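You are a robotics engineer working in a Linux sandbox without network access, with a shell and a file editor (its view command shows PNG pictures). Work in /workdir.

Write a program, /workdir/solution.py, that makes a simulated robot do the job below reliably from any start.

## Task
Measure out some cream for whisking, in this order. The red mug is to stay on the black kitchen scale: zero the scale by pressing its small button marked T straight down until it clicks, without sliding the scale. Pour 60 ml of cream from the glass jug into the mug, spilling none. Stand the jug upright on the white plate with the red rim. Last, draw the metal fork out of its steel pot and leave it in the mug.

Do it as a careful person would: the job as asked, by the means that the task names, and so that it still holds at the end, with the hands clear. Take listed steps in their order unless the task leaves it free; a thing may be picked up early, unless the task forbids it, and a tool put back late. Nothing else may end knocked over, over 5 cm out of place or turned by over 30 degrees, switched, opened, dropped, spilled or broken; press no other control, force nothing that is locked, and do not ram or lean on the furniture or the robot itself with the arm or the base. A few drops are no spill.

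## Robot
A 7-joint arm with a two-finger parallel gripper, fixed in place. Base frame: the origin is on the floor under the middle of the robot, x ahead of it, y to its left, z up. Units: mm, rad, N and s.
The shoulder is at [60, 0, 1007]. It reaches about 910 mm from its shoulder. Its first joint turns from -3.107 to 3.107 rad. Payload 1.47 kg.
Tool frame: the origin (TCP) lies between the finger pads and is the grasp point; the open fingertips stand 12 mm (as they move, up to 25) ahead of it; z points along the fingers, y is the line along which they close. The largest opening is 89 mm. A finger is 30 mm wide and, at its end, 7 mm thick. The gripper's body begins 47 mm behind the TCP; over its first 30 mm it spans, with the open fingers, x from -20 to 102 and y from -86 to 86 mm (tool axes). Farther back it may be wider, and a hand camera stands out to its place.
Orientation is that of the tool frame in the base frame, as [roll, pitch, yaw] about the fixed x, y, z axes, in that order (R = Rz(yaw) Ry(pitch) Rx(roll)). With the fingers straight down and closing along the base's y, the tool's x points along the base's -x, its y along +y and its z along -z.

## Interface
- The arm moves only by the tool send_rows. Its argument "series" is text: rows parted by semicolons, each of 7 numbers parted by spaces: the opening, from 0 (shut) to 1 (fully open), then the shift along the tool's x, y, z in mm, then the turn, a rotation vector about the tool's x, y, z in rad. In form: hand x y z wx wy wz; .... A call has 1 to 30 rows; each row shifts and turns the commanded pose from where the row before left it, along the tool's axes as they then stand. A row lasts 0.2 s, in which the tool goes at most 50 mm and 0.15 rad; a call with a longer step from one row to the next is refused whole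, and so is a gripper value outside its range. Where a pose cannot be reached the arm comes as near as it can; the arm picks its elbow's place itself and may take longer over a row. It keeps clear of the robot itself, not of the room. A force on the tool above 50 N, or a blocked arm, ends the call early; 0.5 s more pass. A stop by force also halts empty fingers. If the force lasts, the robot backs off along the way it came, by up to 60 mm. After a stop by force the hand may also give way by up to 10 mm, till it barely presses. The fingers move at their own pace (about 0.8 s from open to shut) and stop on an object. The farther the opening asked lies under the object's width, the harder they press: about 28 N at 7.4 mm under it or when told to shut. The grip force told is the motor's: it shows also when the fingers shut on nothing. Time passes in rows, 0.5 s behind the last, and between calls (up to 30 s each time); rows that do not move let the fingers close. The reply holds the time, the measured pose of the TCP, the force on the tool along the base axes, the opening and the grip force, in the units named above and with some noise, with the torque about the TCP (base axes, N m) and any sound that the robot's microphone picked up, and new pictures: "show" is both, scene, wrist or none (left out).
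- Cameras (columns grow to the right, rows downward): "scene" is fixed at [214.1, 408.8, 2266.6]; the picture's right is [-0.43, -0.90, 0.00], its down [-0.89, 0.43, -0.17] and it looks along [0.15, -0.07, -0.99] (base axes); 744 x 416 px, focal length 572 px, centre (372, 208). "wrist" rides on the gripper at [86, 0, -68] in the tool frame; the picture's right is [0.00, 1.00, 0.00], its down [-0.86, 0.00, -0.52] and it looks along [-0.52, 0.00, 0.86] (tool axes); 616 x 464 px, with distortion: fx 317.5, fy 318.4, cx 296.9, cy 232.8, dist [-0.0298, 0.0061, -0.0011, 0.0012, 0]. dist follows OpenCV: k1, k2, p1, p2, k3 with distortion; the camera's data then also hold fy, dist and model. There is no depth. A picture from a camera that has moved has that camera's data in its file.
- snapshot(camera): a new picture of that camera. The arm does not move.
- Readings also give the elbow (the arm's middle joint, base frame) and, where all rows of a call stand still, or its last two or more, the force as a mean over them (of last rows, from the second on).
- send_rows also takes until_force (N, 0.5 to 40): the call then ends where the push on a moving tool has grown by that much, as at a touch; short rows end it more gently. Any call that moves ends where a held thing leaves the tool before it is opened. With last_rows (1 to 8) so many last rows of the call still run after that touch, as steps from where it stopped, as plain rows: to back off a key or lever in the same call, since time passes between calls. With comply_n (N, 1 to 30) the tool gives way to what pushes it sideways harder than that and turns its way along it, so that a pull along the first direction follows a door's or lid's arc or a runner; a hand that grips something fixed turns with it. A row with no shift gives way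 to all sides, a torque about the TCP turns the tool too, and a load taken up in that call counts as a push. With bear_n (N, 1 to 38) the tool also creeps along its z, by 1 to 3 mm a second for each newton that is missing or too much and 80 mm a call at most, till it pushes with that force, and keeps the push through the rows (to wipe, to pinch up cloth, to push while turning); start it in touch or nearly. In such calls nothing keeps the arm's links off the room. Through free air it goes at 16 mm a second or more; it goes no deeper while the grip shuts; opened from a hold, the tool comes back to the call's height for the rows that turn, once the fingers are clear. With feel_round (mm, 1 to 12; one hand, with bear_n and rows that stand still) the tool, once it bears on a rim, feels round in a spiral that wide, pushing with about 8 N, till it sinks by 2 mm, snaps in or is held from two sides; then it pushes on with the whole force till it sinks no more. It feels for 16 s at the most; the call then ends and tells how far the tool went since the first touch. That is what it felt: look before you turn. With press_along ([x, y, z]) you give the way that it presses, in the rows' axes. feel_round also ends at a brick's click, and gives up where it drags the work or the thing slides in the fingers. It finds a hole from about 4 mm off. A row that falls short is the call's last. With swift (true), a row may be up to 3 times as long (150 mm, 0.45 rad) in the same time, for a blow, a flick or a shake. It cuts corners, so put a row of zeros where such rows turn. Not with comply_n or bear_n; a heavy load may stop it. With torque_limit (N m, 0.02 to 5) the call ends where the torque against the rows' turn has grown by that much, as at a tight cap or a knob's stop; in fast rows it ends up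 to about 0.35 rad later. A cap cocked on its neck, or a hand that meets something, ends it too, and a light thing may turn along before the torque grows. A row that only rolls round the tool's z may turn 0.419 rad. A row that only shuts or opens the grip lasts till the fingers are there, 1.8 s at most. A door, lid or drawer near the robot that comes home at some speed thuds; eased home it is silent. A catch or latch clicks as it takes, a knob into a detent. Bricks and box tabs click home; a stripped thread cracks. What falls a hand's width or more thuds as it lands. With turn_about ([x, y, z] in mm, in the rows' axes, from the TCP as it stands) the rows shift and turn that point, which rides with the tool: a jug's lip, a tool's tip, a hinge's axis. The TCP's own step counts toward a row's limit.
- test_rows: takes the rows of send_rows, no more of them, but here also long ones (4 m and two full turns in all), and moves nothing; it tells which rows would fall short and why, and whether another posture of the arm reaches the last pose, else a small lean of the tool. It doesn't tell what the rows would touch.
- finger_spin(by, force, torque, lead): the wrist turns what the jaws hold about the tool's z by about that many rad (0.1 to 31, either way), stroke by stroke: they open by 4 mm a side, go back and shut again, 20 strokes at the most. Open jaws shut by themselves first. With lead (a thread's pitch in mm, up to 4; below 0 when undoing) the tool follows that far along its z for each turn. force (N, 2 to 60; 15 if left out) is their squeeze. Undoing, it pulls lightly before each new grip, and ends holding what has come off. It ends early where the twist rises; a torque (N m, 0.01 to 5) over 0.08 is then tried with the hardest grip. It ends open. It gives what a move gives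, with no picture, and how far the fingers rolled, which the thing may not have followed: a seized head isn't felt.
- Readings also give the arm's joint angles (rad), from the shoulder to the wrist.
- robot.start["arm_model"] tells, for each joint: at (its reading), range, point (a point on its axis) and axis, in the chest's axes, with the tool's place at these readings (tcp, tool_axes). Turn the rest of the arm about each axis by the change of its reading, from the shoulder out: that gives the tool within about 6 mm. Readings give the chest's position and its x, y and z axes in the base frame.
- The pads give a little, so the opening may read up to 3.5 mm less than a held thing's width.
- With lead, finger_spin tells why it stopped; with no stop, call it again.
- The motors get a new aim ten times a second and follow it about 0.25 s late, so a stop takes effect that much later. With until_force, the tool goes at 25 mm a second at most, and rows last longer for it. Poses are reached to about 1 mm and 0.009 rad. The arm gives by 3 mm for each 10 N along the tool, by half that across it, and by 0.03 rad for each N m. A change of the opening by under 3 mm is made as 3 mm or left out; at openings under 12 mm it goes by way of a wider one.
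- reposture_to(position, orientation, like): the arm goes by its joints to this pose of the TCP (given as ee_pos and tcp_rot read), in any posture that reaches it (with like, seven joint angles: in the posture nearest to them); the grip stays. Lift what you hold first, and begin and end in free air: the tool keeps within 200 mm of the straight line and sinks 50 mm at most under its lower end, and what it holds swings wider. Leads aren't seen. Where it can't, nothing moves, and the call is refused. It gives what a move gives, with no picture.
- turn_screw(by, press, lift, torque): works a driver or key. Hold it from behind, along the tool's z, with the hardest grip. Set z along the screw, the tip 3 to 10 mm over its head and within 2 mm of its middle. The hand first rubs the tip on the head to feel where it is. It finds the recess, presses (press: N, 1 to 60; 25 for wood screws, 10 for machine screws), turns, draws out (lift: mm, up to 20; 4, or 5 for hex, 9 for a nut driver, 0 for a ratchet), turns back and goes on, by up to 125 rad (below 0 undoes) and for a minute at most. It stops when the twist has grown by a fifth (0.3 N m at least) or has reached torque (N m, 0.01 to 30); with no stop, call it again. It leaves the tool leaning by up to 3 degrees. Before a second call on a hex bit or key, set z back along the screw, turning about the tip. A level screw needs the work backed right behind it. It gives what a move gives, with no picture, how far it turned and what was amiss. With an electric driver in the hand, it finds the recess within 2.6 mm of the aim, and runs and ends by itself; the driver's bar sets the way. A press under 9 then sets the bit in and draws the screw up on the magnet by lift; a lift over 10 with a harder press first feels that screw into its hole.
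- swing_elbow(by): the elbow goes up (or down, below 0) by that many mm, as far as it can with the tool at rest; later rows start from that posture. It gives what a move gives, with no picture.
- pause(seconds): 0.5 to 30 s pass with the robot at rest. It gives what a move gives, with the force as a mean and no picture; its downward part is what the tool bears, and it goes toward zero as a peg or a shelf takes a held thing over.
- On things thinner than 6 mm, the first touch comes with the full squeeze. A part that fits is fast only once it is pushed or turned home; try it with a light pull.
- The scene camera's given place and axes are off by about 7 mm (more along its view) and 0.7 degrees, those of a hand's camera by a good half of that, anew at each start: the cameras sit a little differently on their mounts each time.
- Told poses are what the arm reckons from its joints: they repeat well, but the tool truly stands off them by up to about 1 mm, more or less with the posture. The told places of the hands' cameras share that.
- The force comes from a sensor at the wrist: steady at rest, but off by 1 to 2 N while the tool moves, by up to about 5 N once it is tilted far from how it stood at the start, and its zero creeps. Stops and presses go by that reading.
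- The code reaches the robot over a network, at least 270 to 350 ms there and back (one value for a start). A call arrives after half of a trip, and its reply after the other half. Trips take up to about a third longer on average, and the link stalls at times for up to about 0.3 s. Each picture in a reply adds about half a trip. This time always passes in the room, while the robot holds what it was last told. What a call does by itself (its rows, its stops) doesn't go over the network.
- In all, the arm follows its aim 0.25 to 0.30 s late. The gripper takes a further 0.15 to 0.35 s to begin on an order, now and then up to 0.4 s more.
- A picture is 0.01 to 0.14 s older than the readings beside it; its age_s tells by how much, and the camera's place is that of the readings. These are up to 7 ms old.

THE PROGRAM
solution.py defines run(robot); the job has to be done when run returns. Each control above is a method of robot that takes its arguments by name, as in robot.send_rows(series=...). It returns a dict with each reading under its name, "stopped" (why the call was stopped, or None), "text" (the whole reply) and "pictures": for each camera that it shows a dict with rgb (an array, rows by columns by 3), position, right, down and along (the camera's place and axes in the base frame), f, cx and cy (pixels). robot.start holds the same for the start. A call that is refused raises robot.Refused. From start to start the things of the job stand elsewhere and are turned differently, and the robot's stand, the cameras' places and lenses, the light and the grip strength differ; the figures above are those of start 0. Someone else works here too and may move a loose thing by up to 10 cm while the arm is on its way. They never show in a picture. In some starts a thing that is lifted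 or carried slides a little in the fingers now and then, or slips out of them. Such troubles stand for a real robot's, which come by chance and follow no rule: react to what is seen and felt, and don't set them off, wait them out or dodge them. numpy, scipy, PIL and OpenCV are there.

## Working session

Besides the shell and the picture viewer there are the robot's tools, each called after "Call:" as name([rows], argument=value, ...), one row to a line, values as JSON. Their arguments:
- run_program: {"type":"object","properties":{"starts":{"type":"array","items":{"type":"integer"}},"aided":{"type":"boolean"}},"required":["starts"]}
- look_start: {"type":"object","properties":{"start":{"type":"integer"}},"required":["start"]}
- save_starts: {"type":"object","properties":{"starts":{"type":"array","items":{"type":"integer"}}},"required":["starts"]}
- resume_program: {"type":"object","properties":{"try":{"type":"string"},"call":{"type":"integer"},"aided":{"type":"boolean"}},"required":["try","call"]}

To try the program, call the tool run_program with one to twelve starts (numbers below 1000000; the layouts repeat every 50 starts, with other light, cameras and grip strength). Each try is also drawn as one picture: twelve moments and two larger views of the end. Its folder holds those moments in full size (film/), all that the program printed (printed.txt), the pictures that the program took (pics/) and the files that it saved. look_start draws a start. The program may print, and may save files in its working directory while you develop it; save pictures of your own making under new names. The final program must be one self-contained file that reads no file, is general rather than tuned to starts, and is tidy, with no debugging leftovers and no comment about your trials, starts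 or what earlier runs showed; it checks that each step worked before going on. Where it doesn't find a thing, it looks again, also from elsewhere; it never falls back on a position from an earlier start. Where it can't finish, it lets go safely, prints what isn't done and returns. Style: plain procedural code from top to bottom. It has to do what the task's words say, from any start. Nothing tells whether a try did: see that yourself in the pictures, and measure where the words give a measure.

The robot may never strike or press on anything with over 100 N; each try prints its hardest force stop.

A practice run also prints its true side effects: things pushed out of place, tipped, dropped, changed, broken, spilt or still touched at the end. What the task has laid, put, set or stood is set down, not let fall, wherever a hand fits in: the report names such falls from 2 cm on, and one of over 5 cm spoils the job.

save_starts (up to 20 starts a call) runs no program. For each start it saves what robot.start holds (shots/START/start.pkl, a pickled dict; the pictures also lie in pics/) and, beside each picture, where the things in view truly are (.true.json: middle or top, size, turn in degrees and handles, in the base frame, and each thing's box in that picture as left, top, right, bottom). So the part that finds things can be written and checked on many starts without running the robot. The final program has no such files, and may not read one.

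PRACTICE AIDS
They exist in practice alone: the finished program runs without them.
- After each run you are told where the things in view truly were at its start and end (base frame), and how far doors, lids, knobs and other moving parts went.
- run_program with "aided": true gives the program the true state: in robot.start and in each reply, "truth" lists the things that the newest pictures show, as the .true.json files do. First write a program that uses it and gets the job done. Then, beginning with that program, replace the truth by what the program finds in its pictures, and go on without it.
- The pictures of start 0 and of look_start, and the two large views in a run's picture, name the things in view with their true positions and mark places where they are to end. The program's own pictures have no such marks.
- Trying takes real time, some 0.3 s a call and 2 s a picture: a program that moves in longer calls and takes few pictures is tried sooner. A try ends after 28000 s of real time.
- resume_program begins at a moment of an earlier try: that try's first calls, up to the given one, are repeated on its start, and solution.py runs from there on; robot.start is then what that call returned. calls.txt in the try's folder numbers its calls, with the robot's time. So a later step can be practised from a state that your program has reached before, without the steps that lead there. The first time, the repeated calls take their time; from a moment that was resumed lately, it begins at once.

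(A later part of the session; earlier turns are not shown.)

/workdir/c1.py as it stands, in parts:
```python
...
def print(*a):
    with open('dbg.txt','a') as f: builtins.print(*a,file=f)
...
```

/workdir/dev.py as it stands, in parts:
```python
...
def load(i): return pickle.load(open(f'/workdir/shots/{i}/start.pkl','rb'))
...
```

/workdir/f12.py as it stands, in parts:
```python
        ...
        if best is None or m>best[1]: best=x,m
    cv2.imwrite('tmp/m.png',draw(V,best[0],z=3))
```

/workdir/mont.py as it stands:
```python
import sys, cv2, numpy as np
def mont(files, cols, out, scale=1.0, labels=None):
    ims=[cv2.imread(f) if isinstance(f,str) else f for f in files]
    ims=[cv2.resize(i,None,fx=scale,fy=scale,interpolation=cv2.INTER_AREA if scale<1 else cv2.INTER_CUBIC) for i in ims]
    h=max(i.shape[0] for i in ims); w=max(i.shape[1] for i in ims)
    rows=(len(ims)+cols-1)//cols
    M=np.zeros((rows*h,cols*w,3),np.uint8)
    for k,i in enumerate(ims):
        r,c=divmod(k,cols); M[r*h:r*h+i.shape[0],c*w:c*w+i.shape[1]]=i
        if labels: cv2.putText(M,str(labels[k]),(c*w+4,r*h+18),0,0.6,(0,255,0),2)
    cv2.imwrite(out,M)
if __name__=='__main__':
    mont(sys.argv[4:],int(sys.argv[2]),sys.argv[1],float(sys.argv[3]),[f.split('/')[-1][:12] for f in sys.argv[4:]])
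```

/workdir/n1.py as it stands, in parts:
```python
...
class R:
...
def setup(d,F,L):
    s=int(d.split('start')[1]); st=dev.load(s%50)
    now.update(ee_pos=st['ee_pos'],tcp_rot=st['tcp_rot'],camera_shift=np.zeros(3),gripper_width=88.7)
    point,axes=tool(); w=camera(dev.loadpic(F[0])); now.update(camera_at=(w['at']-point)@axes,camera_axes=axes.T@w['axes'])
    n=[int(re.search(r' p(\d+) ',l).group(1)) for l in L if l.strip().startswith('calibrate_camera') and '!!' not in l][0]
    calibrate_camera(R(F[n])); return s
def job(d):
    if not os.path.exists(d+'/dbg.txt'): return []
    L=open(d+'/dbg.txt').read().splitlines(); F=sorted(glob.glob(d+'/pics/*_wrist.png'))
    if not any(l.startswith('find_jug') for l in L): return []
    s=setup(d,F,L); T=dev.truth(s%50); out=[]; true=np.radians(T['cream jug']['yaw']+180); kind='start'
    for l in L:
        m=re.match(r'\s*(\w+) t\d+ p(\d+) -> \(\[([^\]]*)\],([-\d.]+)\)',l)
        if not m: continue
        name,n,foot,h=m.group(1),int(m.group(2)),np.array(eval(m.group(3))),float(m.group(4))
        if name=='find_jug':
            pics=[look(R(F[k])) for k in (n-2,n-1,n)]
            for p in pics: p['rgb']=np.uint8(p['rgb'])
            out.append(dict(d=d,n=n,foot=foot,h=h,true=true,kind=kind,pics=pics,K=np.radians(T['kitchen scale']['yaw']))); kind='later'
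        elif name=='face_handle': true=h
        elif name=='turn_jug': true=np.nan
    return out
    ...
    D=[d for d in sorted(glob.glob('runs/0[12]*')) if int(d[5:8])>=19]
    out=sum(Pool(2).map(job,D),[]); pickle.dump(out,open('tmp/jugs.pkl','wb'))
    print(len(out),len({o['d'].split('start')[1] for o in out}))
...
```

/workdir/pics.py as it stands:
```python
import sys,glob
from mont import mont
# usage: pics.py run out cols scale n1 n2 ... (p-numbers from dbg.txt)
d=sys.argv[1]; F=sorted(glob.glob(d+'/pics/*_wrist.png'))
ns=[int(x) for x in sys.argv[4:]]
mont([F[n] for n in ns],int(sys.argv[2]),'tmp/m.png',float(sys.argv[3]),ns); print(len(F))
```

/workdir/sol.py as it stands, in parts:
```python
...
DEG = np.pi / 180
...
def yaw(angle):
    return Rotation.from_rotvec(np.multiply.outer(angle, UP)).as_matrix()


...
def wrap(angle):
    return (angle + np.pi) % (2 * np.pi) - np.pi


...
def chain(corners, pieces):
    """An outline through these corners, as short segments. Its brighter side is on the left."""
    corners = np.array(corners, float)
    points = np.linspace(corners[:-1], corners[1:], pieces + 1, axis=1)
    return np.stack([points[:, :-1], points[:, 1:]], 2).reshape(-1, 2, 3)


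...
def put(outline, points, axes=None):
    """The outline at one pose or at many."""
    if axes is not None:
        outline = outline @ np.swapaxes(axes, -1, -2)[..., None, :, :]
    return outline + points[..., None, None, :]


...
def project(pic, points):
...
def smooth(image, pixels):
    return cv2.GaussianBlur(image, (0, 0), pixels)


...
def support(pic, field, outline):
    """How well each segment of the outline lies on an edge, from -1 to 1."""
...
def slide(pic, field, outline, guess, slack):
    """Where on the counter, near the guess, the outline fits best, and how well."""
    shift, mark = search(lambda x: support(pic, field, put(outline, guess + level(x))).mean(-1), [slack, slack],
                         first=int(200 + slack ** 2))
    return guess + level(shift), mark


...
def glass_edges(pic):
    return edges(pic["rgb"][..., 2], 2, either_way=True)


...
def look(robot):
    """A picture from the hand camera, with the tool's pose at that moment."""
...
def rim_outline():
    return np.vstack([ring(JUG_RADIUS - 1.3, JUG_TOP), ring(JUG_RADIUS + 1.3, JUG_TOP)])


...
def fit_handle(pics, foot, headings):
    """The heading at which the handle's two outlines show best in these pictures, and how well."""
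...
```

```bash
cd /workdir && cat > n2.py <<'EOF'
import pickle,numpy as np,cv2
from sol import *
from mont import mont
D=pickle.load(open('tmp/jugs.pkl','rb'))
for o in D:
    for p in o['pics']: p['rgb']=np.float32(p['rgb'])
SP=chain([[-50, 0, 115.5], [-57, 0, 116], [-66, 0, 113], [-74, 0, 104], [-79, 0, 87], [-77, 0, 68],[-72, 0, 54], [-63, 0, 43]], 3)
H=np.arange(-180,180)*DEG
def rows(pic,foot,H=H,w=5.5,field=None):
    spine=put(SP,foot,yaw(H))
    side=np.cross(spine[...,1,:]-spine[...,0,:],spine[...,0,:]-pic['at'])[...,None,:]
    side*=w/np.linalg.norm(side,axis=-1,keepdims=True)
    o=np.concatenate([spine+side,spine-side],1)
    return support(pic,field or glass_edges(pic),o),o
if __name__=='__main__':
    ims=[]
    for o in D:
        if o['true']!=o['true']: continue
        M=np.array([rows(p,o['foot'])[0].mean(-1) for p in o['pics']]); m=M.mean(0)
        near=abs(wrap(H-o['true']))<10*DEG; far=abs(wrap(H-o['true']))>20*DEG
        a=np.argmax(np.where(near,m,-9)); b=np.argmax(np.where(far,m,-9))
        print(o['d'][5:],o['n'],o['kind'],'K%4.0f'%(wrap(o['true']-o['K'])/DEG),'true %.2f'%m[a],M[:,a].round(2),'false K%4.0f %.2f'%(wrap(H[b]-o['K'])/DEG,m[b]),M[:,b].round(2),'<<<' if m[a]-m[b]<0.05 else '')
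        if o['d'].endswith('029_start36') and o['n']==24:
            for p in o['pics']:
                im=cv2.resize(np.uint8(p['rgb'][...,::-1]),None,fx=3,fy=3,interpolation=cv2.INTER_CUBIC)
                for k,c in ((a,(0,160,0)),(b,(0,0,255))):
                    for seg in project(p,rows(p,o['foot'])[1][k]): cv2.circle(im,tuple(int(x) for x in (seg.mean(0)+.5)*3-.5),1,c,-1)
                c=(project(p,o['foot'][None]+[0,0,90])[0]*3).astype(int); ims.append(im[max(c[1]-330,0):c[1]+380,max(c[0]-400,0):c[0]+230])
    mont(ims,3,'tmp/m.png')
EOF
python n2.py
```

```text
026_start0 8 start K-172 true 0.35 [0.51 0.33 0.22] false K  63 0.06 [0.02 0.05 0.12] 
026_start1 8 start K-129 true 0.35 [0.51 0.23 0.32] false K-174 0.16 [0.21 0.22 0.06] 
026_start11 8 start K 149 true 0.37 [0.49 0.29 0.33] false K-170 0.12 [ 0.23  0.14 -0.  ] 
026_start14 8 start K  95 true 0.31 [0.49 0.21 0.22] false K   4 0.26 [0.31 0.28 0.19] 
026_start16 8 start K -87 true 0.37 [0.55 0.26 0.29] false K   0 0.28 [0.43 0.37 0.06] 
026_start22 8 start K  45 true 0.36 [0.53 0.34 0.21] false K-177 0.18 [0.26 0.18 0.1 ] 
026_start24 8 start K 143 true 0.39 [0.51 0.29 0.36] false K-172 0.14 [0.1  0.19 0.13] 
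026_start25 8 start K  94 true 0.32 [0.54 0.23 0.19] false K-169 0.10 [-0.06  0.15  0.19] 
026_start26 8 start K -77 true 0.33 [0.49 0.26 0.26] false K 176 0.15 [0.15 0.23 0.06] 
026_start3 8 start K 146 true 0.35 [0.45 0.24 0.35] false K -53 0.07 [ 0.14  0.12 -0.05] 
026_start4 8 start K -60 true 0.34 [0.49 0.36 0.16] false K-149 0.04 [0.05 0.01 0.08] 
026_start8 8 start K 172 true 0.52 [0.62 0.61 0.34] false K   4 0.20 [ 0.46  0.29 -0.15] 
027_start14 13 start K  95 true 0.30 [0.53 0.15 0.22] false K   4 0.30 [0.41 0.28 0.2 ] <<<
027_start25 13 start K  94 true 0.31 [0.39 0.2  0.33] false K-169 0.09 [0.06 0.16 0.03] 
027_start26 13 start K -77 true 0.29 [0.39 0.22 0.26] false K 176 0.15 [0.14 0.22 0.08] 
027_start26 27 later K  62 true 0.32 [0.6  0.24 0.12] false K   8 0.25 [0.23 0.23 0.3 ] 
027_start27 13 start K -32 true 0.44 [0.54 0.49 0.29] false K   7 0.16 [ 0.21  0.36 -0.08] 
027_start28 13 start K -85 true 0.32 [0.48 0.29 0.19] false K  -7 0.22 [ 0.31  0.42 -0.07] 
027_start29 13 start K-141 true 0.42 [0.55 0.46 0.23] false K -50 0.08 [ 0.18  0.13 -0.06] 
027_start3 13 start K 146 true 0.37 [0.47 0.21 0.42] false K-176 0.06 [0.08 0.04 0.07] 
027_start30 13 start K-116 true 0.35 [0.57 0.19 0.28] false K 174 0.17 [0.24 0.21 0.07] 
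027_start31 13 start K 167 true 0.26 [0.48 0.08 0.23] false K-168 0.07 [ 0.14 -0.03  0.1 ] 
027_start32 13 start K  34 true 0.40 [0.52 0.46 0.23] false K-175 0.18 [ 0.37  0.3  -0.14] 
027_start33 13 start K 141 true 0.42 [0.63 0.43 0.2 ] false K 167 0.11 [0.11 0.11 0.11] 
027_start4 13 start K -60 true 0.33 [0.47 0.36 0.17] false K-172 0.07 [ 0.19  0.16 -0.14] 
028_start14 13 start K  95 true 0.32 [0.53 0.19 0.23] false K   4 0.22 [0.24 0.26 0.17] 
028_start30 13 start K-116 true 0.35 [0.55 0.23 0.28] false K 173 0.18 [0.21 0.24 0.1 ] 
028_start33 13 start K 141 true 0.39 [0.54 0.41 0.21] false K 168 0.09 [0.1  0.1  0.08] 
028_start34 13 start K  73 true 0.22 [ 0.42  0.25 -0.  ] false K-147 0.11 [0.26 0.   0.06] 
029_start16 13 start K -87 true 0.36 [0.64 0.24 0.21] false K   0 0.26 [0.41 0.33 0.03] 
029_start16 26 later K  64 true 0.37 [0.67 0.3  0.15] false K   6 0.15 [0.12 0.25 0.08] 
029_start24 13 start K 143 true 0.41 [0.52 0.3  0.41] false K-172 0.17 [0.09 0.3  0.11] 
029_start24 26 later K  67 true 0.24 [0.3  0.25 0.18] false K   5 0.13 [ 0.34  0.12 -0.07] 
029_start3 13 start K 146 true 0.34 [0.49 0.3  0.24] false K-166 0.08 [0.01 0.02 0.21] 
029_start3 26 later K  64 true 0.13 [0.11 0.11 0.17] false K   6 0.29 [0.24 0.26 0.35] <<<
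029_start34 13 start K  73 true 0.19 [0.3  0.2  0.07] false K-137 0.09 [0.09 0.13 0.04] 
029_start34 26 later K  62 true 0.23 [0.38 0.23 0.08] false K  -5 0.24 [0.33 0.26 0.13] <<<
029_start35 13 start K  60 true 0.32 [0.54 0.22 0.21] false K-164 0.12 [0.06 0.11 0.18] 
029_start35 26 later K  61 true 0.24 [0.55 0.12 0.06] false K  -4 0.25 [0.15 0.27 0.33] <<<
029_start36 13 start K  13 true 0.42 [0.6  0.46 0.19] false K  41 0.07 [0.06 0.07 0.08] 
029_start36 24 later K  57 true 0.26 [0.43 0.2  0.14] false K  -9 0.32 [0.29 0.28 0.39] <<<
029_start36 53 later K  60 true 0.31 [0.44 0.32 0.16] false K   3 0.19 [0.22 0.29 0.07] 
029_start37 13 start K -63 true 0.33 [0.49 0.34 0.16] false K 175 0.16 [0.21 0.18 0.11] 
029_start37 26 later K  61 true 0.34 [0.61 0.21 0.2 ] false K -18 0.18 [0.28 0.07 0.21] 
029_start38 13 start K 171 true 0.46 [0.46 0.43 0.5 ] false K -10 0.09 [ 0.27  0.19 -0.18] 
029_start38 26 later K  64 true 0.31 [0.5  0.33 0.1 ] false K   6 0.27 [0.25 0.41 0.16] <<<
029_start39 13 start K  60 true 0.20 [0.39 0.09 0.11] false K-144 0.07 [0.09 0.04 0.08] 
029_start39 26 later K  67 true 0.31 [0.46 0.25 0.21] false K   5 0.23 [0.26 0.31 0.13] 
029_start5 13 start K-150 true 0.34 [0.38 0.4  0.25] false K 178 0.09 [0.15 0.1  0.04] 
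029_start5 26 later K  66 true 0.22 [0.51 0.07 0.09] false K -12 0.27 [0.34 0.18 0.29] <<<
029_start6 13 start K -77 true 0.25 [0.32 0.16 0.26] false K   2 0.14 [ 0.33  0.3  -0.22] 
029_start6 26 later K  59 true 0.32 [0.56 0.23 0.17] false K   2 0.23 [ 0.28  0.48 -0.08] 
029_start7 13 start K  50 true 0.29 [0.43 0.31 0.14] false K-154 0.07 [0.06 0.11 0.05] 
029_start7 26 later K  59 true 0.28 [0.57 0.16 0.1 ] false K   5 0.25 [0.3  0.36 0.1 ] <<<
```

View /workdir/tmp/m.png

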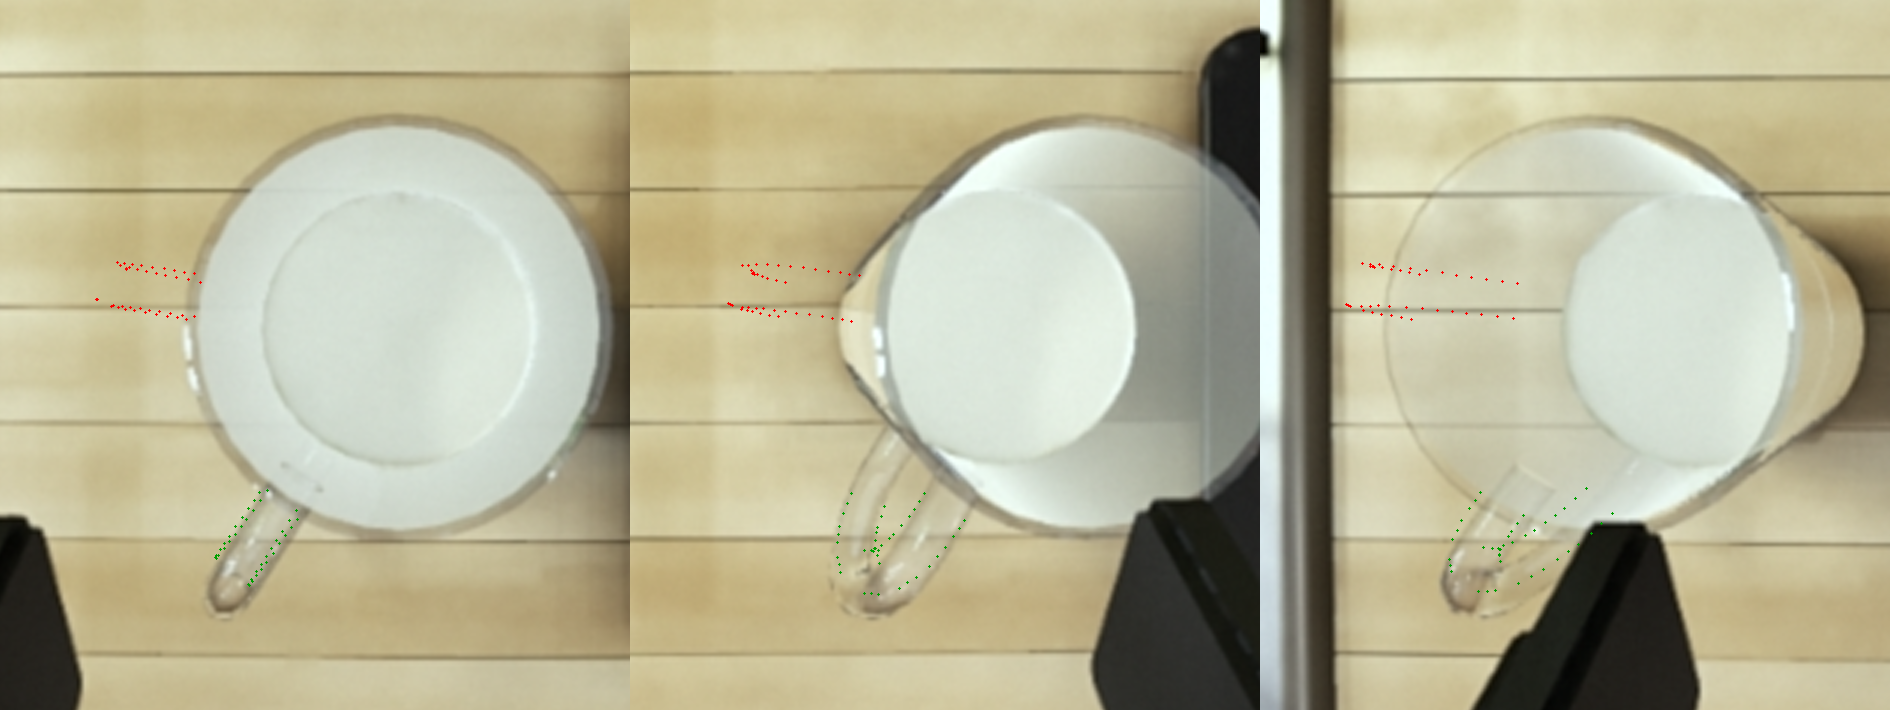

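```bash
cd /workdir && cat > n3.py <<'EOF'
from n2 import *
import n2
G=[o for o in D if o['true']==o['true']]
for o in G:
    for p in o['pics']: p['fe']=glass_edges(p)
def outline(SP,pic,foot,H,w):
    spine=put(SP,foot,yaw(H))
    side=np.cross(spine[...,1,:]-spine[...,0,:],spine[...,0,:]-pic['at'])[...,None,:]
    side*=w/np.linalg.norm(side,axis=-1,keepdims=True)
    return np.concatenate([spine+side,spine-side],1)
def total(P,w):
    SP=chain([[x,0,z] for x,z in P],3); t=0
    for o in G:
        Hs=o['true']+np.arange(-8,9,1.5)*DEG
        t+=sum(support(p,p['fe'],outline(SP,p,o['foot'],Hs,w)).mean(-1) for p in o['pics']).max()/3
    return t/len(G)
def ell(x):
    cx,cz,a,b,sk,t0,t1=x; t=np.linspace(t0,t1,8)*DEG
    return np.column_stack([cx-a*np.cos(t),cz+b*np.sin(t)+sk*np.cos(t)])
if __name__=='__main__':
    P0=np.array([[-50,115.5],[-57,116],[-66,113],[-74,104],[-79,87],[-77,68],[-72,54],[-63,43]])
    print('old',total(P0,5.5))
    for k in (1,1.1,1.2,1.3,1.4):
        for dz in (-8,-4,0,4):
            P=P0.copy(); P[:,0]=-46+(P[:,0]+46)*k; P[:,1]+=dz
            print(k,dz,[round(total(P,w),3) for w in (4.5,5.5,6.5)])
EOF
time python n3.py
```

```text
old 0.322196085046188
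1 -8 [np.float64(0.281), np.float64(0.275), np.float64(0.246)]
1 -4 [np.float64(0.311), np.float64(0.303), np.float64(0.261)]
1 0 [np.float64(0.33), np.float64(0.322), np.float64(0.274)]
1 4 [np.float64(0.326), np.float64(0.328), np.float64(0.287)]
1.1 -8 [np.float64(0.307), np.float64(0.308), np.float64(0.284)]
1.1 -4 [np.float64(0.339), np.float64(0.339), np.float64(0.297)]
1.1 0 [np.float64(0.369), np.float64(0.363), np.float64(0.312)]
1.1 4 [np.float64(0.352), np.float64(0.357), np.float64(0.316)]
1.2 -8 [np.float64(0.328), np.float64(0.338), np.float64(0.315)]
1.2 -4 [np.float64(0.368), np.float64(0.375), np.float64(0.339)]
1.2 0 [np.float64(0.392), np.float64(0.389), np.float64(0.345)]
1.2 4 [np.float64(0.371), np.float64(0.371), np.float64(0.319)]
1.3 -8 [np.float64(0.336), np.float64(0.348), np.float64(0.319)]
1.3 -4 [np.float64(0.375), np.float64(0.382), np.float64(0.328)]
1.3 0 [np.float64(0.39), np.float64(0.38), np.float64(0.315)]
1.3 4 [np.float64(0.352), np.float64(0.343), np.float64(0.282)]
1.4 -8 [np.float64(0.303), np.float64(0.31), np.float64(0.279)]
1.4 -4 [np.float64(0.331), np.float64(0.329), np.float64(0.284)]
1.4 0 [np.float64(0.332), np.float64(0.32), np.float64(0.255)]
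1.4 4 [np.float64(0.282), np.float64(0.276), np.float64(0.229)]
real	0m13.032s
user	0m6.969s
sys	0m6.257s
```

```bash
cd /workdir && cat > n4.py <<'EOF'
from n3 import *
from scipy.optimize import minimize
from scipy.interpolate import CubicSpline
# radial parametrisation about (-46,78)
ang=np.array([84,68,52,36,18,0,-20,-40,-58,-76])*DEG
def shape(r): return np.column_stack([-46-r*np.cos(ang),80+r*np.sin(ang)])
r=np.array([36,39,42,42,41,40,40,41,42,42.]); w=5.
best=total(shape(r),w); print(best)
for step in (3,2,1):
  for it in range(2):
    for i in range(len(r)):
        for s in (step,-step):
            q=r.copy(); q[i]+=s; t=total(shape(q),w)
            if t>best: best,r=t,q; break
    for s in (.4,-.4):
        t=total(shape(r),w+s)
        if t>best: best,w=t,w+s; break
    print(step,round(best,3),r,w,flush=True)
print(shape(r).round(1).tolist())
P=shape(r); SP=chain([[x,0,z] for x,z in P],3); ims=[]
for o in [G[i] for i in (0,2,4,9,18,40)]:
    Hs=o['true']+np.arange(-8,9,1.)*DEG
    k=np.argmax(sum(support(p,p['fe'],outline(SP,p,o['foot'],Hs,w)).mean(-1) for p in o['pics']))
    for p in o['pics']:
        im=cv2.resize(np.uint8(p['rgb'][...,::-1]),None,fx=3,fy=3,interpolation=cv2.INTER_CUBIC); O=outline(SP,p,o['foot'],Hs,w)[k]
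        for seg in project(p,O): cv2.circle(im,tuple(int(x) for x in (seg.mean(0)+.5)*3-.5),1,(0,160,0),-1)
        c=(project(p,O.mean((0,1))[None])[0]*3).astype(int); ims.append(im[max(c[1]-150,0):c[1]+150,max(c[0]-150,0):c[0]+150])
mont(ims,6,'tmp/m.png')
EOF
time python n4.py
```

```text
0.3767410394235187
3 0.384 [39. 39. 42. 42. 41. 40. 40. 44. 45. 45.] 5.0
3 0.388 [39. 39. 42. 42. 41. 40. 40. 44. 48. 48.] 5.0
2 0.39 [39. 39. 40. 42. 41. 40. 40. 44. 50. 50.] 5.0
2 0.39 [39. 39. 40. 42. 41. 40. 40. 44. 50. 52.] 5.0
1 0.393 [38. 39. 41. 42. 41. 40. 39. 43. 50. 53.] 5.0
1 0.393 [38. 39. 41. 42. 41. 40. 39. 43. 50. 54.] 5.0
[[-50.0, 117.8], [-60.6, 116.2], [-71.2, 112.3], [-80.0, 104.7], [-85.0, 92.7], [-86.0, 80.0], [-82.6, 66.7], [-78.9, 52.4], [-72.5, 37.6], [-59.1, 27.6]]
real	0m21.160s
user	0m14.026s
sys	0m7.791s
```

View /workdir/tmp/m.png

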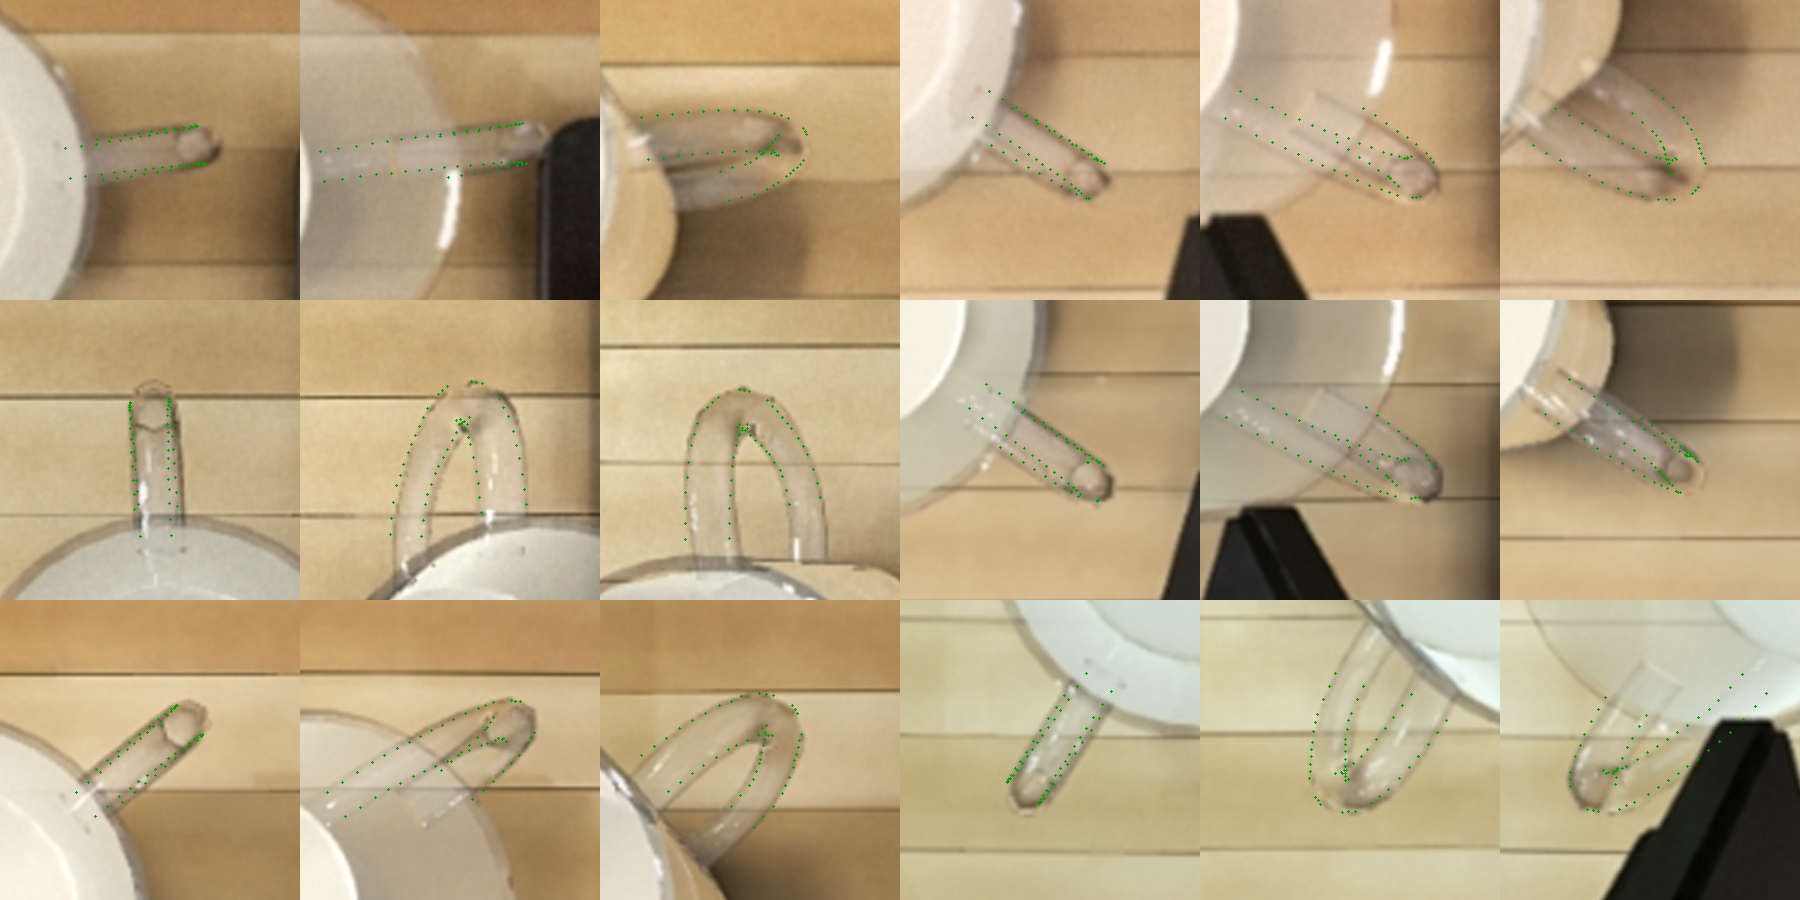

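```bash
cd /workdir && cat > n5.py <<'EOF'
from n3 import *
P=[[-50,118],[-61,116],[-71,112],[-80,104],[-85,93],[-86,80],[-84,66],[-79,52],[-71,38]]
SP=chain([[x,0,z] for x,z in P],3)
res={}
for o in G:
    f=lambda S,w,: np.array([support(p,p['fe'],outline(S,p,o['foot'],H,w)) for p in o['pics']])  # view,H,seg
    a=f(SP,5); wide=f(SP,11); wide2=f(SP,14); out=f(SP-[40,0,0],5); n=len(SP)
    A=a.mean(-1)
    V={'plain':A.mean(0),
       'wide11':(A-np.maximum(wide.mean(-1),0)).mean(0),
       'wide11+14':(A-np.maximum((wide+wide2).mean(-1)/2,0)).mean(0),
       'wide11+14s':(A-(wide+wide2).mean(-1)/2).mean(0),
       'out':(A-np.maximum(out.mean(-1),0)).mean(0),
       'out+wide':(A-np.maximum((out+wide).mean(-1)/2,0)).mean(0),
       'minside':np.minimum(a[...,:n].mean(-1),a[...,n:].mean(-1)).mean(0),
       'minside-out':(np.minimum(a[...,:n].mean(-1),a[...,n:].mean(-1))-np.maximum(out.mean(-1),0)).mean(0),
       'minside-outwide':(np.minimum(a[...,:n].mean(-1),a[...,n:].mean(-1))-np.maximum((out+wide).mean(-1)/2,0)).mean(0),
       }
    near=abs(wrap(H-o['true']))<10*DEG; far=abs(wrap(H-o['true']))>20*DEG
    for k,m in V.items(): res.setdefault(k,[]).append((m[near].max(),m[far].max(),wrap(H[np.argmax(np.where(near,m,-9))]-o['true'])/DEG))
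for k,v in res.items():
    v=np.array(v); print(k.ljust(16),'true',np.sort(v[:,0])[[0,1,2,5,27]].round(2),'false',np.sort(-v[:,1])[[0,1,2,5,27]].round(2)*-1,'margin',np.sort(v[:,0]-v[:,1])[:6].round(2),'err',abs(v[:,2]).max().round(),v[:,2].std().round(1))
EOF
time python n5.py
```

```text
plain            true [0.15 0.28 0.29 0.33 0.41] false [0.39 0.37 0.36 0.29 0.17] margin [-0.2   0.04  0.07  0.08  0.08  0.1 ] err 5.0 1.6
wide11           true [0.11 0.23 0.28 0.3  0.38] false [0.38 0.36 0.35 0.28 0.15] margin [-0.21  0.05  0.08  0.08  0.09  0.09] err 5.0 1.5
wide11+14        true [0.07 0.28 0.28 0.31 0.39] false [0.36 0.34 0.34 0.28 0.15] margin [-0.27  0.06  0.09  0.1   0.1   0.1 ] err 5.0 1.6
wide11+14s       true [0.07 0.31 0.33 0.35 0.43] false [0.43 0.38 0.38 0.36 0.24] margin [-0.3  -0.05 -0.    0.01  0.02  0.06] err 5.0 1.5
out              true [0.13 0.21 0.24 0.28 0.39] false [0.3  0.3  0.28 0.24 0.12] margin [-0.17  0.05  0.06  0.07  0.1   0.12] err 6.0 1.7
out+wide         true [0.13 0.28 0.28 0.29 0.4 ] false [0.32 0.31 0.28 0.25 0.14] margin [-0.18  0.07  0.07  0.08  0.09  0.1 ] err 5.0 1.6
minside          true [0.09 0.24 0.24 0.28 0.36] false [0.31 0.3  0.3  0.25 0.11] margin [-0.16  0.06  0.06  0.06  0.1   0.11] err 5.0 1.6
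minside-out      true [0.06 0.14 0.16 0.22 0.32] false [0.27 0.26 0.24 0.16 0.06] margin [-0.18  0.02  0.08  0.08  0.11  0.11] err 5.0 1.6
minside-outwide  true [0.06 0.21 0.21 0.24 0.33] false [0.27 0.26 0.24 0.19 0.08] margin [-0.17  0.04  0.09  0.1   0.11  0.13] err 5.0 1.5
real	0m28.263s
user	0m12.217s
sys	0m16.175s
```

```bash
cd /workdir && python pics.py runs/029_start3 3 1.0 24 25 26 && echo ok
```

```text
103
ok
```

View /workdir/tmp/m.png

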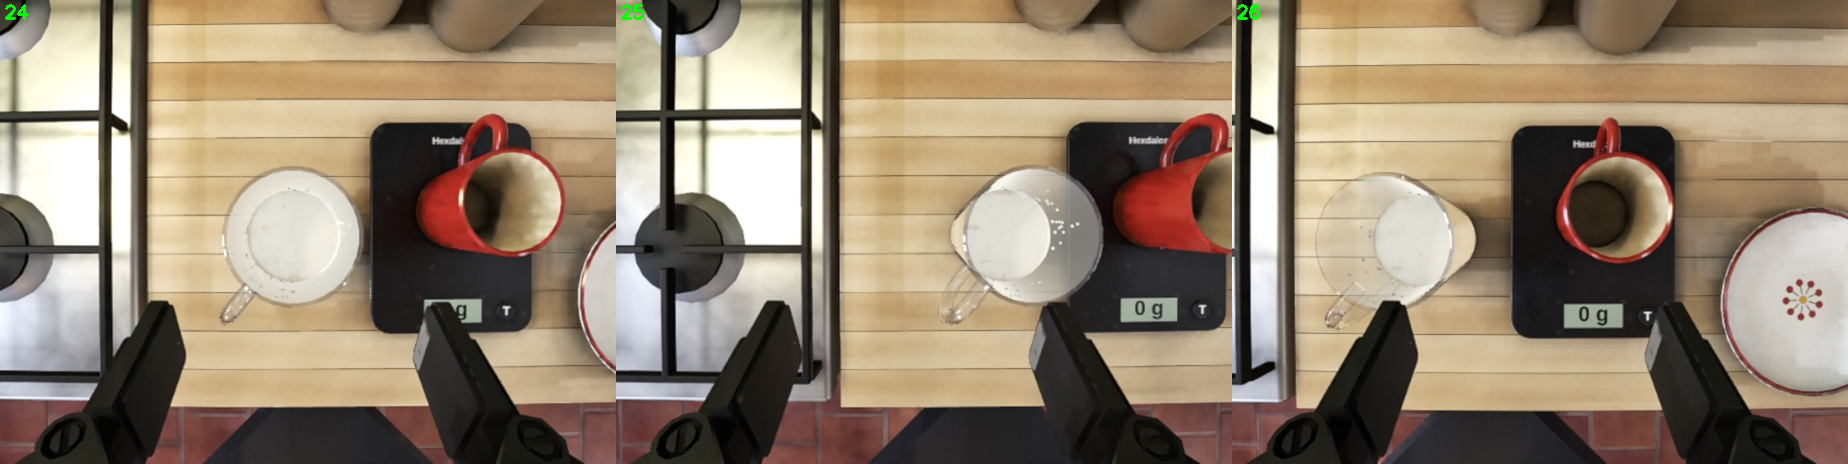

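```bash
cd /workdir && cat > n5.py <<'EOF'
from n3 import *
P=[[-50,118],[-61,116],[-71,112],[-80,104],[-85,93],[-86,80],[-84,66],[-79,52],[-71,38]]
SP=chain([[x,0,z] for x,z in P],3)
res={}
for o in G:
    if o['d'].endswith('029_start3') and o['n']==26: o['true']-=13*DEG
    f=lambda S,w,: np.array([support(p,p['fe'],outline(S,p,o['foot'],H,w)) for p in o['pics']])  # view,H,seg
    a=f(SP,5); n=len(SP)
    A=a.mean(-1); ms=np.minimum(a[...,:n].mean(-1),a[...,n:].mean(-1))
    V={'plain':A.mean(0),'minside':ms.mean(0)}
    for x,z,r in ((-86,92,5.5),(-85,92,5.5),(-87,92,5.5),(-86,92,5),(-86,92,6.2)):
        t=np.linspace(-80,80,9)*DEG
        cap=chain(np.column_stack([x-r*np.cos(t),r*np.sin(t),0*t+z]),1)
        c=np.array([support(p,p['fe'],put(cap,o['foot'],yaw(H))).mean(-1) for p in o['pics']])
        V['cap%s'%((x,z,r),)]=(2*A.mean(0)+c.mean(0))/3
        V['caponly%s'%((x,z,r),)]=c.mean(0)
    for s in (6,12):
        hp=[(p['fe'][0]-smooth(p['fe'][0],s),2) for p in o['pics']]
        V['hp%d'%s]=np.mean([support(p,h,outline(SP,p,o['foot'],H,5)).mean(-1) for p,h in zip(o['pics'],hp)],0)
    for L in (40,80):
        hp=[(p['fe'][0]-cv2.blur(p['fe'][0],(L,1)),2) for p in o['pics']]
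        V['row%d'%L]=np.mean([support(p,h,outline(SP,p,o['foot'],H,5)).mean(-1) for p,h in zip(o['pics'],hp)],0)
    out=f(SP-[40,0,0],5); V['out']=(A-np.maximum(out.mean(-1),0)).mean(0)
    near=abs(wrap(H-o['true']))<10*DEG; far=abs(wrap(H-o['true']))>20*DEG
    for k,m in V.items(): res.setdefault(k,[]).append((m[near].max(),m[far].max(),wrap(H[np.argmax(np.where(near,m,-9))]-o['true'])/DEG))
for k,v in res.items():
    v=np.array(v); print(k.ljust(22),'true',np.sort(v[:,0])[[0,1,2,5,27]].round(2),'false',np.sort(-v[:,1])[[0,1,2,5,27]].round(2)*-1,'margin',np.sort(v[:,0]-v[:,1])[:6].round(2),'err',abs(v[:,2]).max().round(),v[:,2].std().round(1))
EOF
time python n5.py
```

```text
plain                  true [0.28 0.29 0.32 0.34 0.41] false [0.39 0.37 0.36 0.29 0.17] margin [0.01 0.04 0.07 0.08 0.08 0.1 ] err 5.0 1.5
minside                true [0.24 0.24 0.26 0.28 0.36] false [0.31 0.3  0.3  0.25 0.11] margin [0.01 0.06 0.06 0.06 0.1  0.11] err 5.0 1.5
cap(-86, 92, 5.5)      true [0.22 0.22 0.22 0.28 0.37] false [0.31 0.29 0.26 0.23 0.15] margin [0.01 0.02 0.04 0.07 0.07 0.09] err 6.0 1.4
caponly(-86, 92, 5.5)  true [0.09 0.1  0.12 0.21 0.32] false [0.47 0.38 0.38 0.37 0.28] margin [-0.23 -0.2  -0.18 -0.16 -0.16 -0.12] err 9.0 2.7
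cap(-85, 92, 5.5)      true [0.24 0.25 0.25 0.3  0.38] false [0.32 0.28 0.27 0.24 0.15] margin [-0.01  0.03  0.06  0.08  0.1   0.11] err 5.0 1.4
caponly(-85, 92, 5.5)  true [0.17 0.18 0.18 0.22 0.35] false [0.44 0.43 0.42 0.35 0.28] margin [-0.18 -0.17 -0.16 -0.13 -0.12 -0.1 ] err 8.0 2.2
cap(-87, 92, 5.5)      true [0.18 0.19 0.24 0.26 0.34] false [0.29 0.29 0.27 0.24 0.15] margin [0.   0.03 0.04 0.04 0.08 0.09] err 6.0 1.5
caponly(-87, 92, 5.5)  true [0.08 0.11 0.11 0.14 0.24] false [0.48 0.43 0.42 0.35 0.29] margin [-0.31 -0.26 -0.21 -0.19 -0.18 -0.16] err 9.0 3.3
cap(-86, 92, 5)        true [0.22 0.23 0.23 0.29 0.37] false [0.32 0.29 0.26 0.23 0.15] margin [-0.01  0.02  0.05  0.08  0.09  0.1 ] err 5.0 1.4
caponly(-86, 92, 5)    true [0.13 0.13 0.15 0.23 0.34] false [0.45 0.41 0.4  0.37 0.27] margin [-0.19 -0.19 -0.17 -0.13 -0.13 -0.13] err 9.0 2.5
cap(-86, 92, 6.2)      true [0.2  0.2  0.24 0.27 0.35] false [0.29 0.28 0.26 0.23 0.15] margin [0.01 0.04 0.04 0.05 0.06 0.1 ] err 6.0 1.5
caponly(-86, 92, 6.2)  true [0.08 0.12 0.14 0.15 0.26] false [0.49 0.42 0.39 0.36 0.28] margin [-0.28 -0.25 -0.2  -0.18 -0.16 -0.14] err 10.0 3.0
hp6                    true [0.16 0.18 0.19 0.2  0.25] false [0.25 0.24 0.24 0.22 0.15] margin [-0.05 -0.04 -0.03 -0.02 -0.01  0.01] err 9.0 1.9
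hp12                   true [0.22 0.25 0.26 0.27 0.33] false [0.3  0.3  0.29 0.25 0.17] margin [-0.01  0.    0.02  0.02  0.05  0.07] err 5.0 1.5
row40                  true [0.14 0.15 0.17 0.22 0.27] false [0.11 0.11 0.11 0.1  0.08] margin [0.06 0.07 0.07 0.1  0.12 0.13] err 6.0 1.6
row80                  true [0.24 0.26 0.27 0.27 0.34] false [0.18 0.16 0.16 0.15 0.11] margin [0.12 0.13 0.14 0.14 0.15 0.16] err 5.0 1.4
out                    true [0.21 0.24 0.24 0.28 0.39] false [0.3  0.3  0.28 0.24 0.12] margin [0.01 0.05 0.06 0.07 0.1  0.12] err 6.0 1.6
real	0m44.432s
user	0m28.294s
sys	0m15.718s
```

```bash
cd /workdir && cat > n5.py <<'EOF'
from n3 import *
P=[[-50,118],[-61,116],[-71,112],[-80,104],[-85,93],[-86,80],[-84,66],[-79,52],[-71,38]]
SP=chain([[x,0,z] for x,z in P],3)
res={}
for o in G:
    if o['d'].endswith('029_start3') and o['n']==26: o['true']-=13*DEG
    V={}; n=len(SP)
    for L,h in ((80,1),(110,1),(150,1),(220,1)):
        hp=[(p['fe'][0]-cv2.blur(p['fe'][0],(L,h)),2) for p in o['pics']]
        a=np.array([support(p,h,outline(SP,p,o['foot'],H,5)) for p,h in zip(o['pics'],hp)])
        V['row%d'%L]=a.mean((0,2)); V['top%d'%L]=a[0].mean(-1)
        V['ms%d'%L]=np.minimum(a[...,:n].mean(-1),a[...,n:].mean(-1)).mean(0)
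    near=abs(wrap(H-o['true']))<10*DEG; far=abs(wrap(H-o['true']))>20*DEG
    for k,m in V.items(): res.setdefault(k,[]).append((m[near].max(),m[far].max(),wrap(H[np.argmax(np.where(near,m,-9))]-o['true'])/DEG))
for k,v in res.items():
    v=np.array(v); print(k.ljust(22),'true',np.sort(v[:,0])[[0,1,2,5,27]].round(2),'false',np.sort(-v[:,1])[[0,1,2,5,27]].round(2)*-1,'margin',np.sort(v[:,0]-v[:,1])[:6].round(2),'err',abs(v[:,2]).max().round(),v[:,2].std().round(1))
print([round(float(wrap(o['K']-G[0]['K'])/DEG)) for o in G][:30])
EOF
time python n5.py
cat > n6.py <<'EOF'
# face_handle and post-turn pictures: old against new handle fit
from n1 import *
def fit_new(pics,foot,headings,L=110):
    spine=chain([[-50,0,118],[-61,0,116],[-71,0,112],[-80,0,104],[-85,0,93],[-86,0,80],[-84,0,66],[-79,0,52],[-71,0,38]],3)
    spine=put(spine,foot,yaw(headings)); marks=0
    for pic in pics:
        side=np.cross(spine[...,1,:]-spine[...,0,:],spine[...,0,:]-pic["at"])[...,None,:]
        side*=5/np.linalg.norm(side,axis=-1,keepdims=True); d,p=glass_edges(pic)
        marks=marks+support(pic,(d-cv2.blur(d,(L,1)),p),np.concatenate([spine+side,spine-side],1)).mean(-1)
    return headings[np.argmax(marks)],marks.max()/len(pics)
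def job(d):
    L=open(d+'/dbg.txt').read().splitlines(); F=sorted(glob.glob(d+'/pics/*_wrist.png')); setup(d,F,L); out=[]; k=0
    for l in L:
        m=re.match(r'\s*(\w+) t\d+ p(\d+) -> \(\[([^\]]*)\],([-\d.]+)\)',l)
        if not m: continue
        name,n,foot,h=m.group(1),int(m.group(2)),np.array(eval(m.group(3))),float(m.group(4))
        Hs=h+np.arange(-25,26)*DEG
        if name=='face_handle':
            p=look(R(F[n])); a,b=fit_handle([p],foot,Hs),fit_new([p],foot,Hs); out.append(('face',d,n,(a[0]-h)/DEG,a[1],(b[0]-h)/DEG,b[1]))
        if name=='turn_jug' and n+1<len(F):
            p=look(R(F[n+1])); foot,mk=slide(p,glass_edges(p),rim_outline(),foot,25); a,b=fit_handle([p],foot,Hs),fit_new([p],foot,Hs); out.append(('turn',d,n,(a[0]-h)/DEG,a[1],(b[0]-h)/DEG,b[1]))
    return out
if __name__=='__main__':
    from multiprocessing import Pool
    D=[d for d in sorted(glob.glob('runs/02[6-9]*'))]
    out=sum(Pool(2).map(job,D),[])
    f=np.array([o[3:] for o in out if o[0]=='face']); print(len(f),'face old',np.sort(f[:,1])[[0,1,2,5,20,60]].round(2),'new',np.sort(f[:,3])[[0,1,2,5,20,60]].round(2),'diff',np.sort(f[:,2]-f[:,0])[[0,1,2,10,-10,-3,-2,-1]].round())
    print(' | '.join('%s/%d %.0f %.2f > %.0f %.2f'%(o[1][6:8]+'_'+o[1][14:],*o[2:]) for o in out if o[0]=='turn'))
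EOF
python n6.py
```

```text
row80                  true [0.24 0.26 0.27 0.27 0.34] false [0.18 0.16 0.16 0.15 0.11] margin [0.12 0.13 0.14 0.14 0.15 0.16] err 5.0 1.4
top80                  true [0.36 0.37 0.38 0.4  0.55] false [0.49 0.48 0.48 0.33 0.22] margin [-0.02  0.03  0.12  0.12  0.13  0.17] err 5.0 1.5
ms80                   true [0.19 0.19 0.2  0.22 0.29] false [0.15 0.14 0.13 0.13 0.09] margin [0.07 0.08 0.1  0.1  0.11 0.12] err 5.0 1.5
row110                 true [0.27 0.28 0.28 0.3  0.36] false [0.25 0.22 0.2  0.18 0.13] margin [0.11 0.13 0.14 0.14 0.14 0.15] err 5.0 1.4
top110                 true [0.4  0.43 0.44 0.47 0.58] false [0.58 0.55 0.53 0.43 0.29] margin [-0.02  0.02  0.07  0.1   0.15  0.15] err 5.0 1.5
ms110                  true [0.21 0.21 0.24 0.25 0.32] false [0.21 0.19 0.18 0.17 0.11] margin [0.04 0.11 0.11 0.11 0.11 0.12] err 5.0 1.4
row150                 true [0.28 0.29 0.3  0.32 0.38] false [0.32 0.28 0.26 0.23 0.15] margin [0.04 0.11 0.11 0.12 0.13 0.13] err 5.0 1.4
top150                 true [0.44 0.46 0.46 0.49 0.57] false [0.6  0.54 0.52 0.5  0.33] margin [-0.    0.01  0.02  0.09  0.1   0.11] err 5.0 1.5
ms150                  true [0.24 0.24 0.25 0.26 0.33] false [0.27 0.25 0.24 0.2  0.12] margin [-0.01  0.09  0.1   0.1   0.11  0.11] err 5.0 1.4
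row220                 true [0.27 0.28 0.3  0.31 0.37] false [0.38 0.37 0.35 0.31 0.16] margin [-0.03  0.02  0.04  0.04  0.08  0.08] err 5.0 1.4
top220                 true [0.41 0.42 0.43 0.48 0.55] false [0.56 0.55 0.55 0.49 0.37] margin [-0.04  0.03  0.04  0.04  0.05  0.07] err 5.0 1.5
ms220                  true [0.24 0.24 0.24 0.26 0.32] false [0.33 0.33 0.32 0.25 0.12] margin [-0.07 -0.    0.03  0.04  0.06  0.07] err 5.0 1.4
[0, 0, 0, 0, 0, 0, -45, 0, 0, 0, 0, 0, 0, 0, 0, 0, 0, 0, 0, 0, 0, 0, 0, 0, 0, 0, 0, 0, 0, 0]
136 face old [0.44 0.44 0.46 0.47 0.51 0.56] new [0.21 0.22 0.33 0.35 0.39 0.45] diff [-2. -2. -2. -1.  2.  2.  2.  2.]
26_0/9 1 0.46 > 3 0.50 | 26_1/9 1 0.49 > 2 0.60 | 26_11/9 3 0.36 > 5 0.46 | 26_14/9 2 0.41 > 2 0.56 | 26_16/9 3 0.50 > 2 0.55 | 26_22/9 -4 0.44 > -5 0.62 | 26_24/9 4 0.53 > 6 0.61 | 26_25/9 -8 0.46 > -8 0.53 | 26_26/9 0 0.54 > 1 0.64 | 26_3/9 2 0.46 > 4 0.60 | 26_4/9 -2 0.50 > -2 0.61 | 26_8/9 4 0.44 > 4 0.65 | 27_14/14 2 0.47 > 4 0.56 | 27_25/14 10 0.47 > 10 0.52 | 27_26/14 0 0.47 > -1 0.61 | 27_27/14 2 0.50 > 2 0.63 | 27_28/14 -5 0.57 > -5 0.61 | 27_29/14 0 0.47 > -1 0.57 | 27_3/14 -1 0.54 > 0 0.52 | 27_30/14 4 0.55 > 4 0.61 | 27_31/14 -2 0.53 > 0 0.55 | 27_32/14 -3 0.44 > -5 0.56 | 27_33/14 1 0.53 > 1 0.61 | 27_4/14 -3 0.47 > -3 0.60 | 28_14/14 0 0.48 > 2 0.56 | 28_30/14 2 0.59 > 2 0.58 | 28_33/14 -1 0.50 > -1 0.63 | 28_34/14 1 0.44 > 0 0.55 | 29_16/14 3 0.48 > 3 0.55 | 29_24/14 5 0.53 > 6 0.57 | 29_3/14 2 0.45 > 4 0.59 | 29_3/27 -17 0.04 > -22 0.17 | 29_3/29 -21 0.02 > -23 0.20 | 29_3/31 -20 0.05 > -24 0.19 | 29_3/33 -23 0.03 > -24 0.19 | 29_3/35 -22 0.05 > -24 0.15 | 29_3/44 1 0.51 > 1 0.65 | 29_34/14 1 0.44 > 1 0.60 | 29_34/27 -20 0.01 > -21 0.11 | 29_34/29 -19 0.07 > -23 0.19 | 29_34/31 -15 0.01 > -25 0.20 | 29_34/33 -15 0.03 >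 -23 0.15 | 29_34/35 -25 0.04 > -24 0.21 | 29_34/44 0 0.46 > 0 0.60 | 29_35/14 1 0.39 > 1 0.54 | 29_35/27 -15 0.03 > -19 0.16 | 29_35/29 -18 0.06 > -21 0.14 | 29_35/31 -25 0.11 > -22 0.22 | 29_35/33 -20 0.11 > -22 0.17 | 29_35/43 0 0.39 > 1 0.57 | 29_36/14 -6 0.55 > -5 0.64 | 29_36/25 -18 0.03 > -22 0.18 | 29_36/27 -25 0.11 > -23 0.13 | 29_36/29 -25 0.09 > -24 0.17 | 29_36/31 -24 0.06 > -23 0.17 | 29_36/41 -1 0.57 > -2 0.62 | 29_37/14 1 0.47 > 1 0.63 | 29_38/14 1 0.44 > 0 0.58 | 29_39/14 5 0.48 > 5 0.51 | 29_5/14 4 0.47 > 4 0.57 | 29_5/27 -20 0.06 > -24 0.11 | 29_5/29 -25 0.09 > -25 0.13 | 29_5/31 -23 0.04 > -24 0.12 | 29_5/41 -2 0.46 > -1 0.65 | 29_6/14 -2 0.47 > -2 0.60 | 29_7/14 -3 0.47 > -4 0.59
real	0m25.129s
user	0m16.601s
sys	0m8.092s
```

```bash
cd /workdir && python - <<'EOF'
import re
s=open('n6.py').read()
s=s.replace('L=110','L=80,w=5').replace('side*=5/','side*=w/')
s=s[:s.index('def job')]+'''
def job(d):
    L=open(d+'/dbg.txt').read().splitlines(); F=sorted(glob.glob(d+'/pics/*_wrist.png')); setup(d,F,L); out=[]; k=0
    for l in L:
        m=re.match(r'\\s*(\\w+) t\\d+ p(\\d+) -> \\(\\[([^\\]]*)\\],([-\\d.]+)\\)',l)
        if not m: continue
        name,n,foot,h=m.group(1),int(m.group(2)),np.array(eval(m.group(3))),float(m.group(4))
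        Hs=h+np.arange(-25,26)*DEG
        if name=='face_handle':
            p=look(R(F[n])); r=[fit_handle([p],foot,Hs)]+[fit_new([p],foot,Hs,80,w) for w in (5,5.3,5.6)]
            out.append((d,n,[x[1] for x in r],[(x[0]-h)/DEG for x in r]))
    return out
if __name__=='__main__':
    from multiprocessing import Pool
    out=sum(Pool(2).map(job,sorted(glob.glob('runs/02[6-9]*'))),[])
    M=np.array([o[2] for o in out]); E=np.array([o[3] for o in out]); print(np.sort(M,0)[[0,1,2,5,20,60]].round(2)); print(E.mean(0).round(2),E.std(0).round(2))
    for k in np.argsort(M[:,1])[:4]: print(out[k][:2],M[k].round(2),E[k].round())
'''
open('n7.py','w').write(s)
EOF
python n7.py
```

```text
[[0.44 0.24 0.25 0.24]
 [0.44 0.25 0.26 0.27]
 [0.46 0.32 0.36 0.32]
 [0.47 0.35 0.38 0.34]
 [0.51 0.39 0.41 0.4 ]
 [0.56 0.46 0.45 0.45]]
[0.02 0.35 0.29 0.21] [0.23 0.94 0.89 0.84]
('runs/029_start39', 27) [0.46 0.24 0.25 0.27] [0. 1. 1. 1.]
('runs/029_start39', 28) [0.44 0.25 0.26 0.24] [0. 1. 1. 1.]
('runs/029_start36', 44) [0.62 0.32 0.39 0.45] [0. 0. 0. 0.]
('runs/029_start36', 55) [0.61 0.33 0.39 0.47] [ 0.  0. -1. -1.]
```

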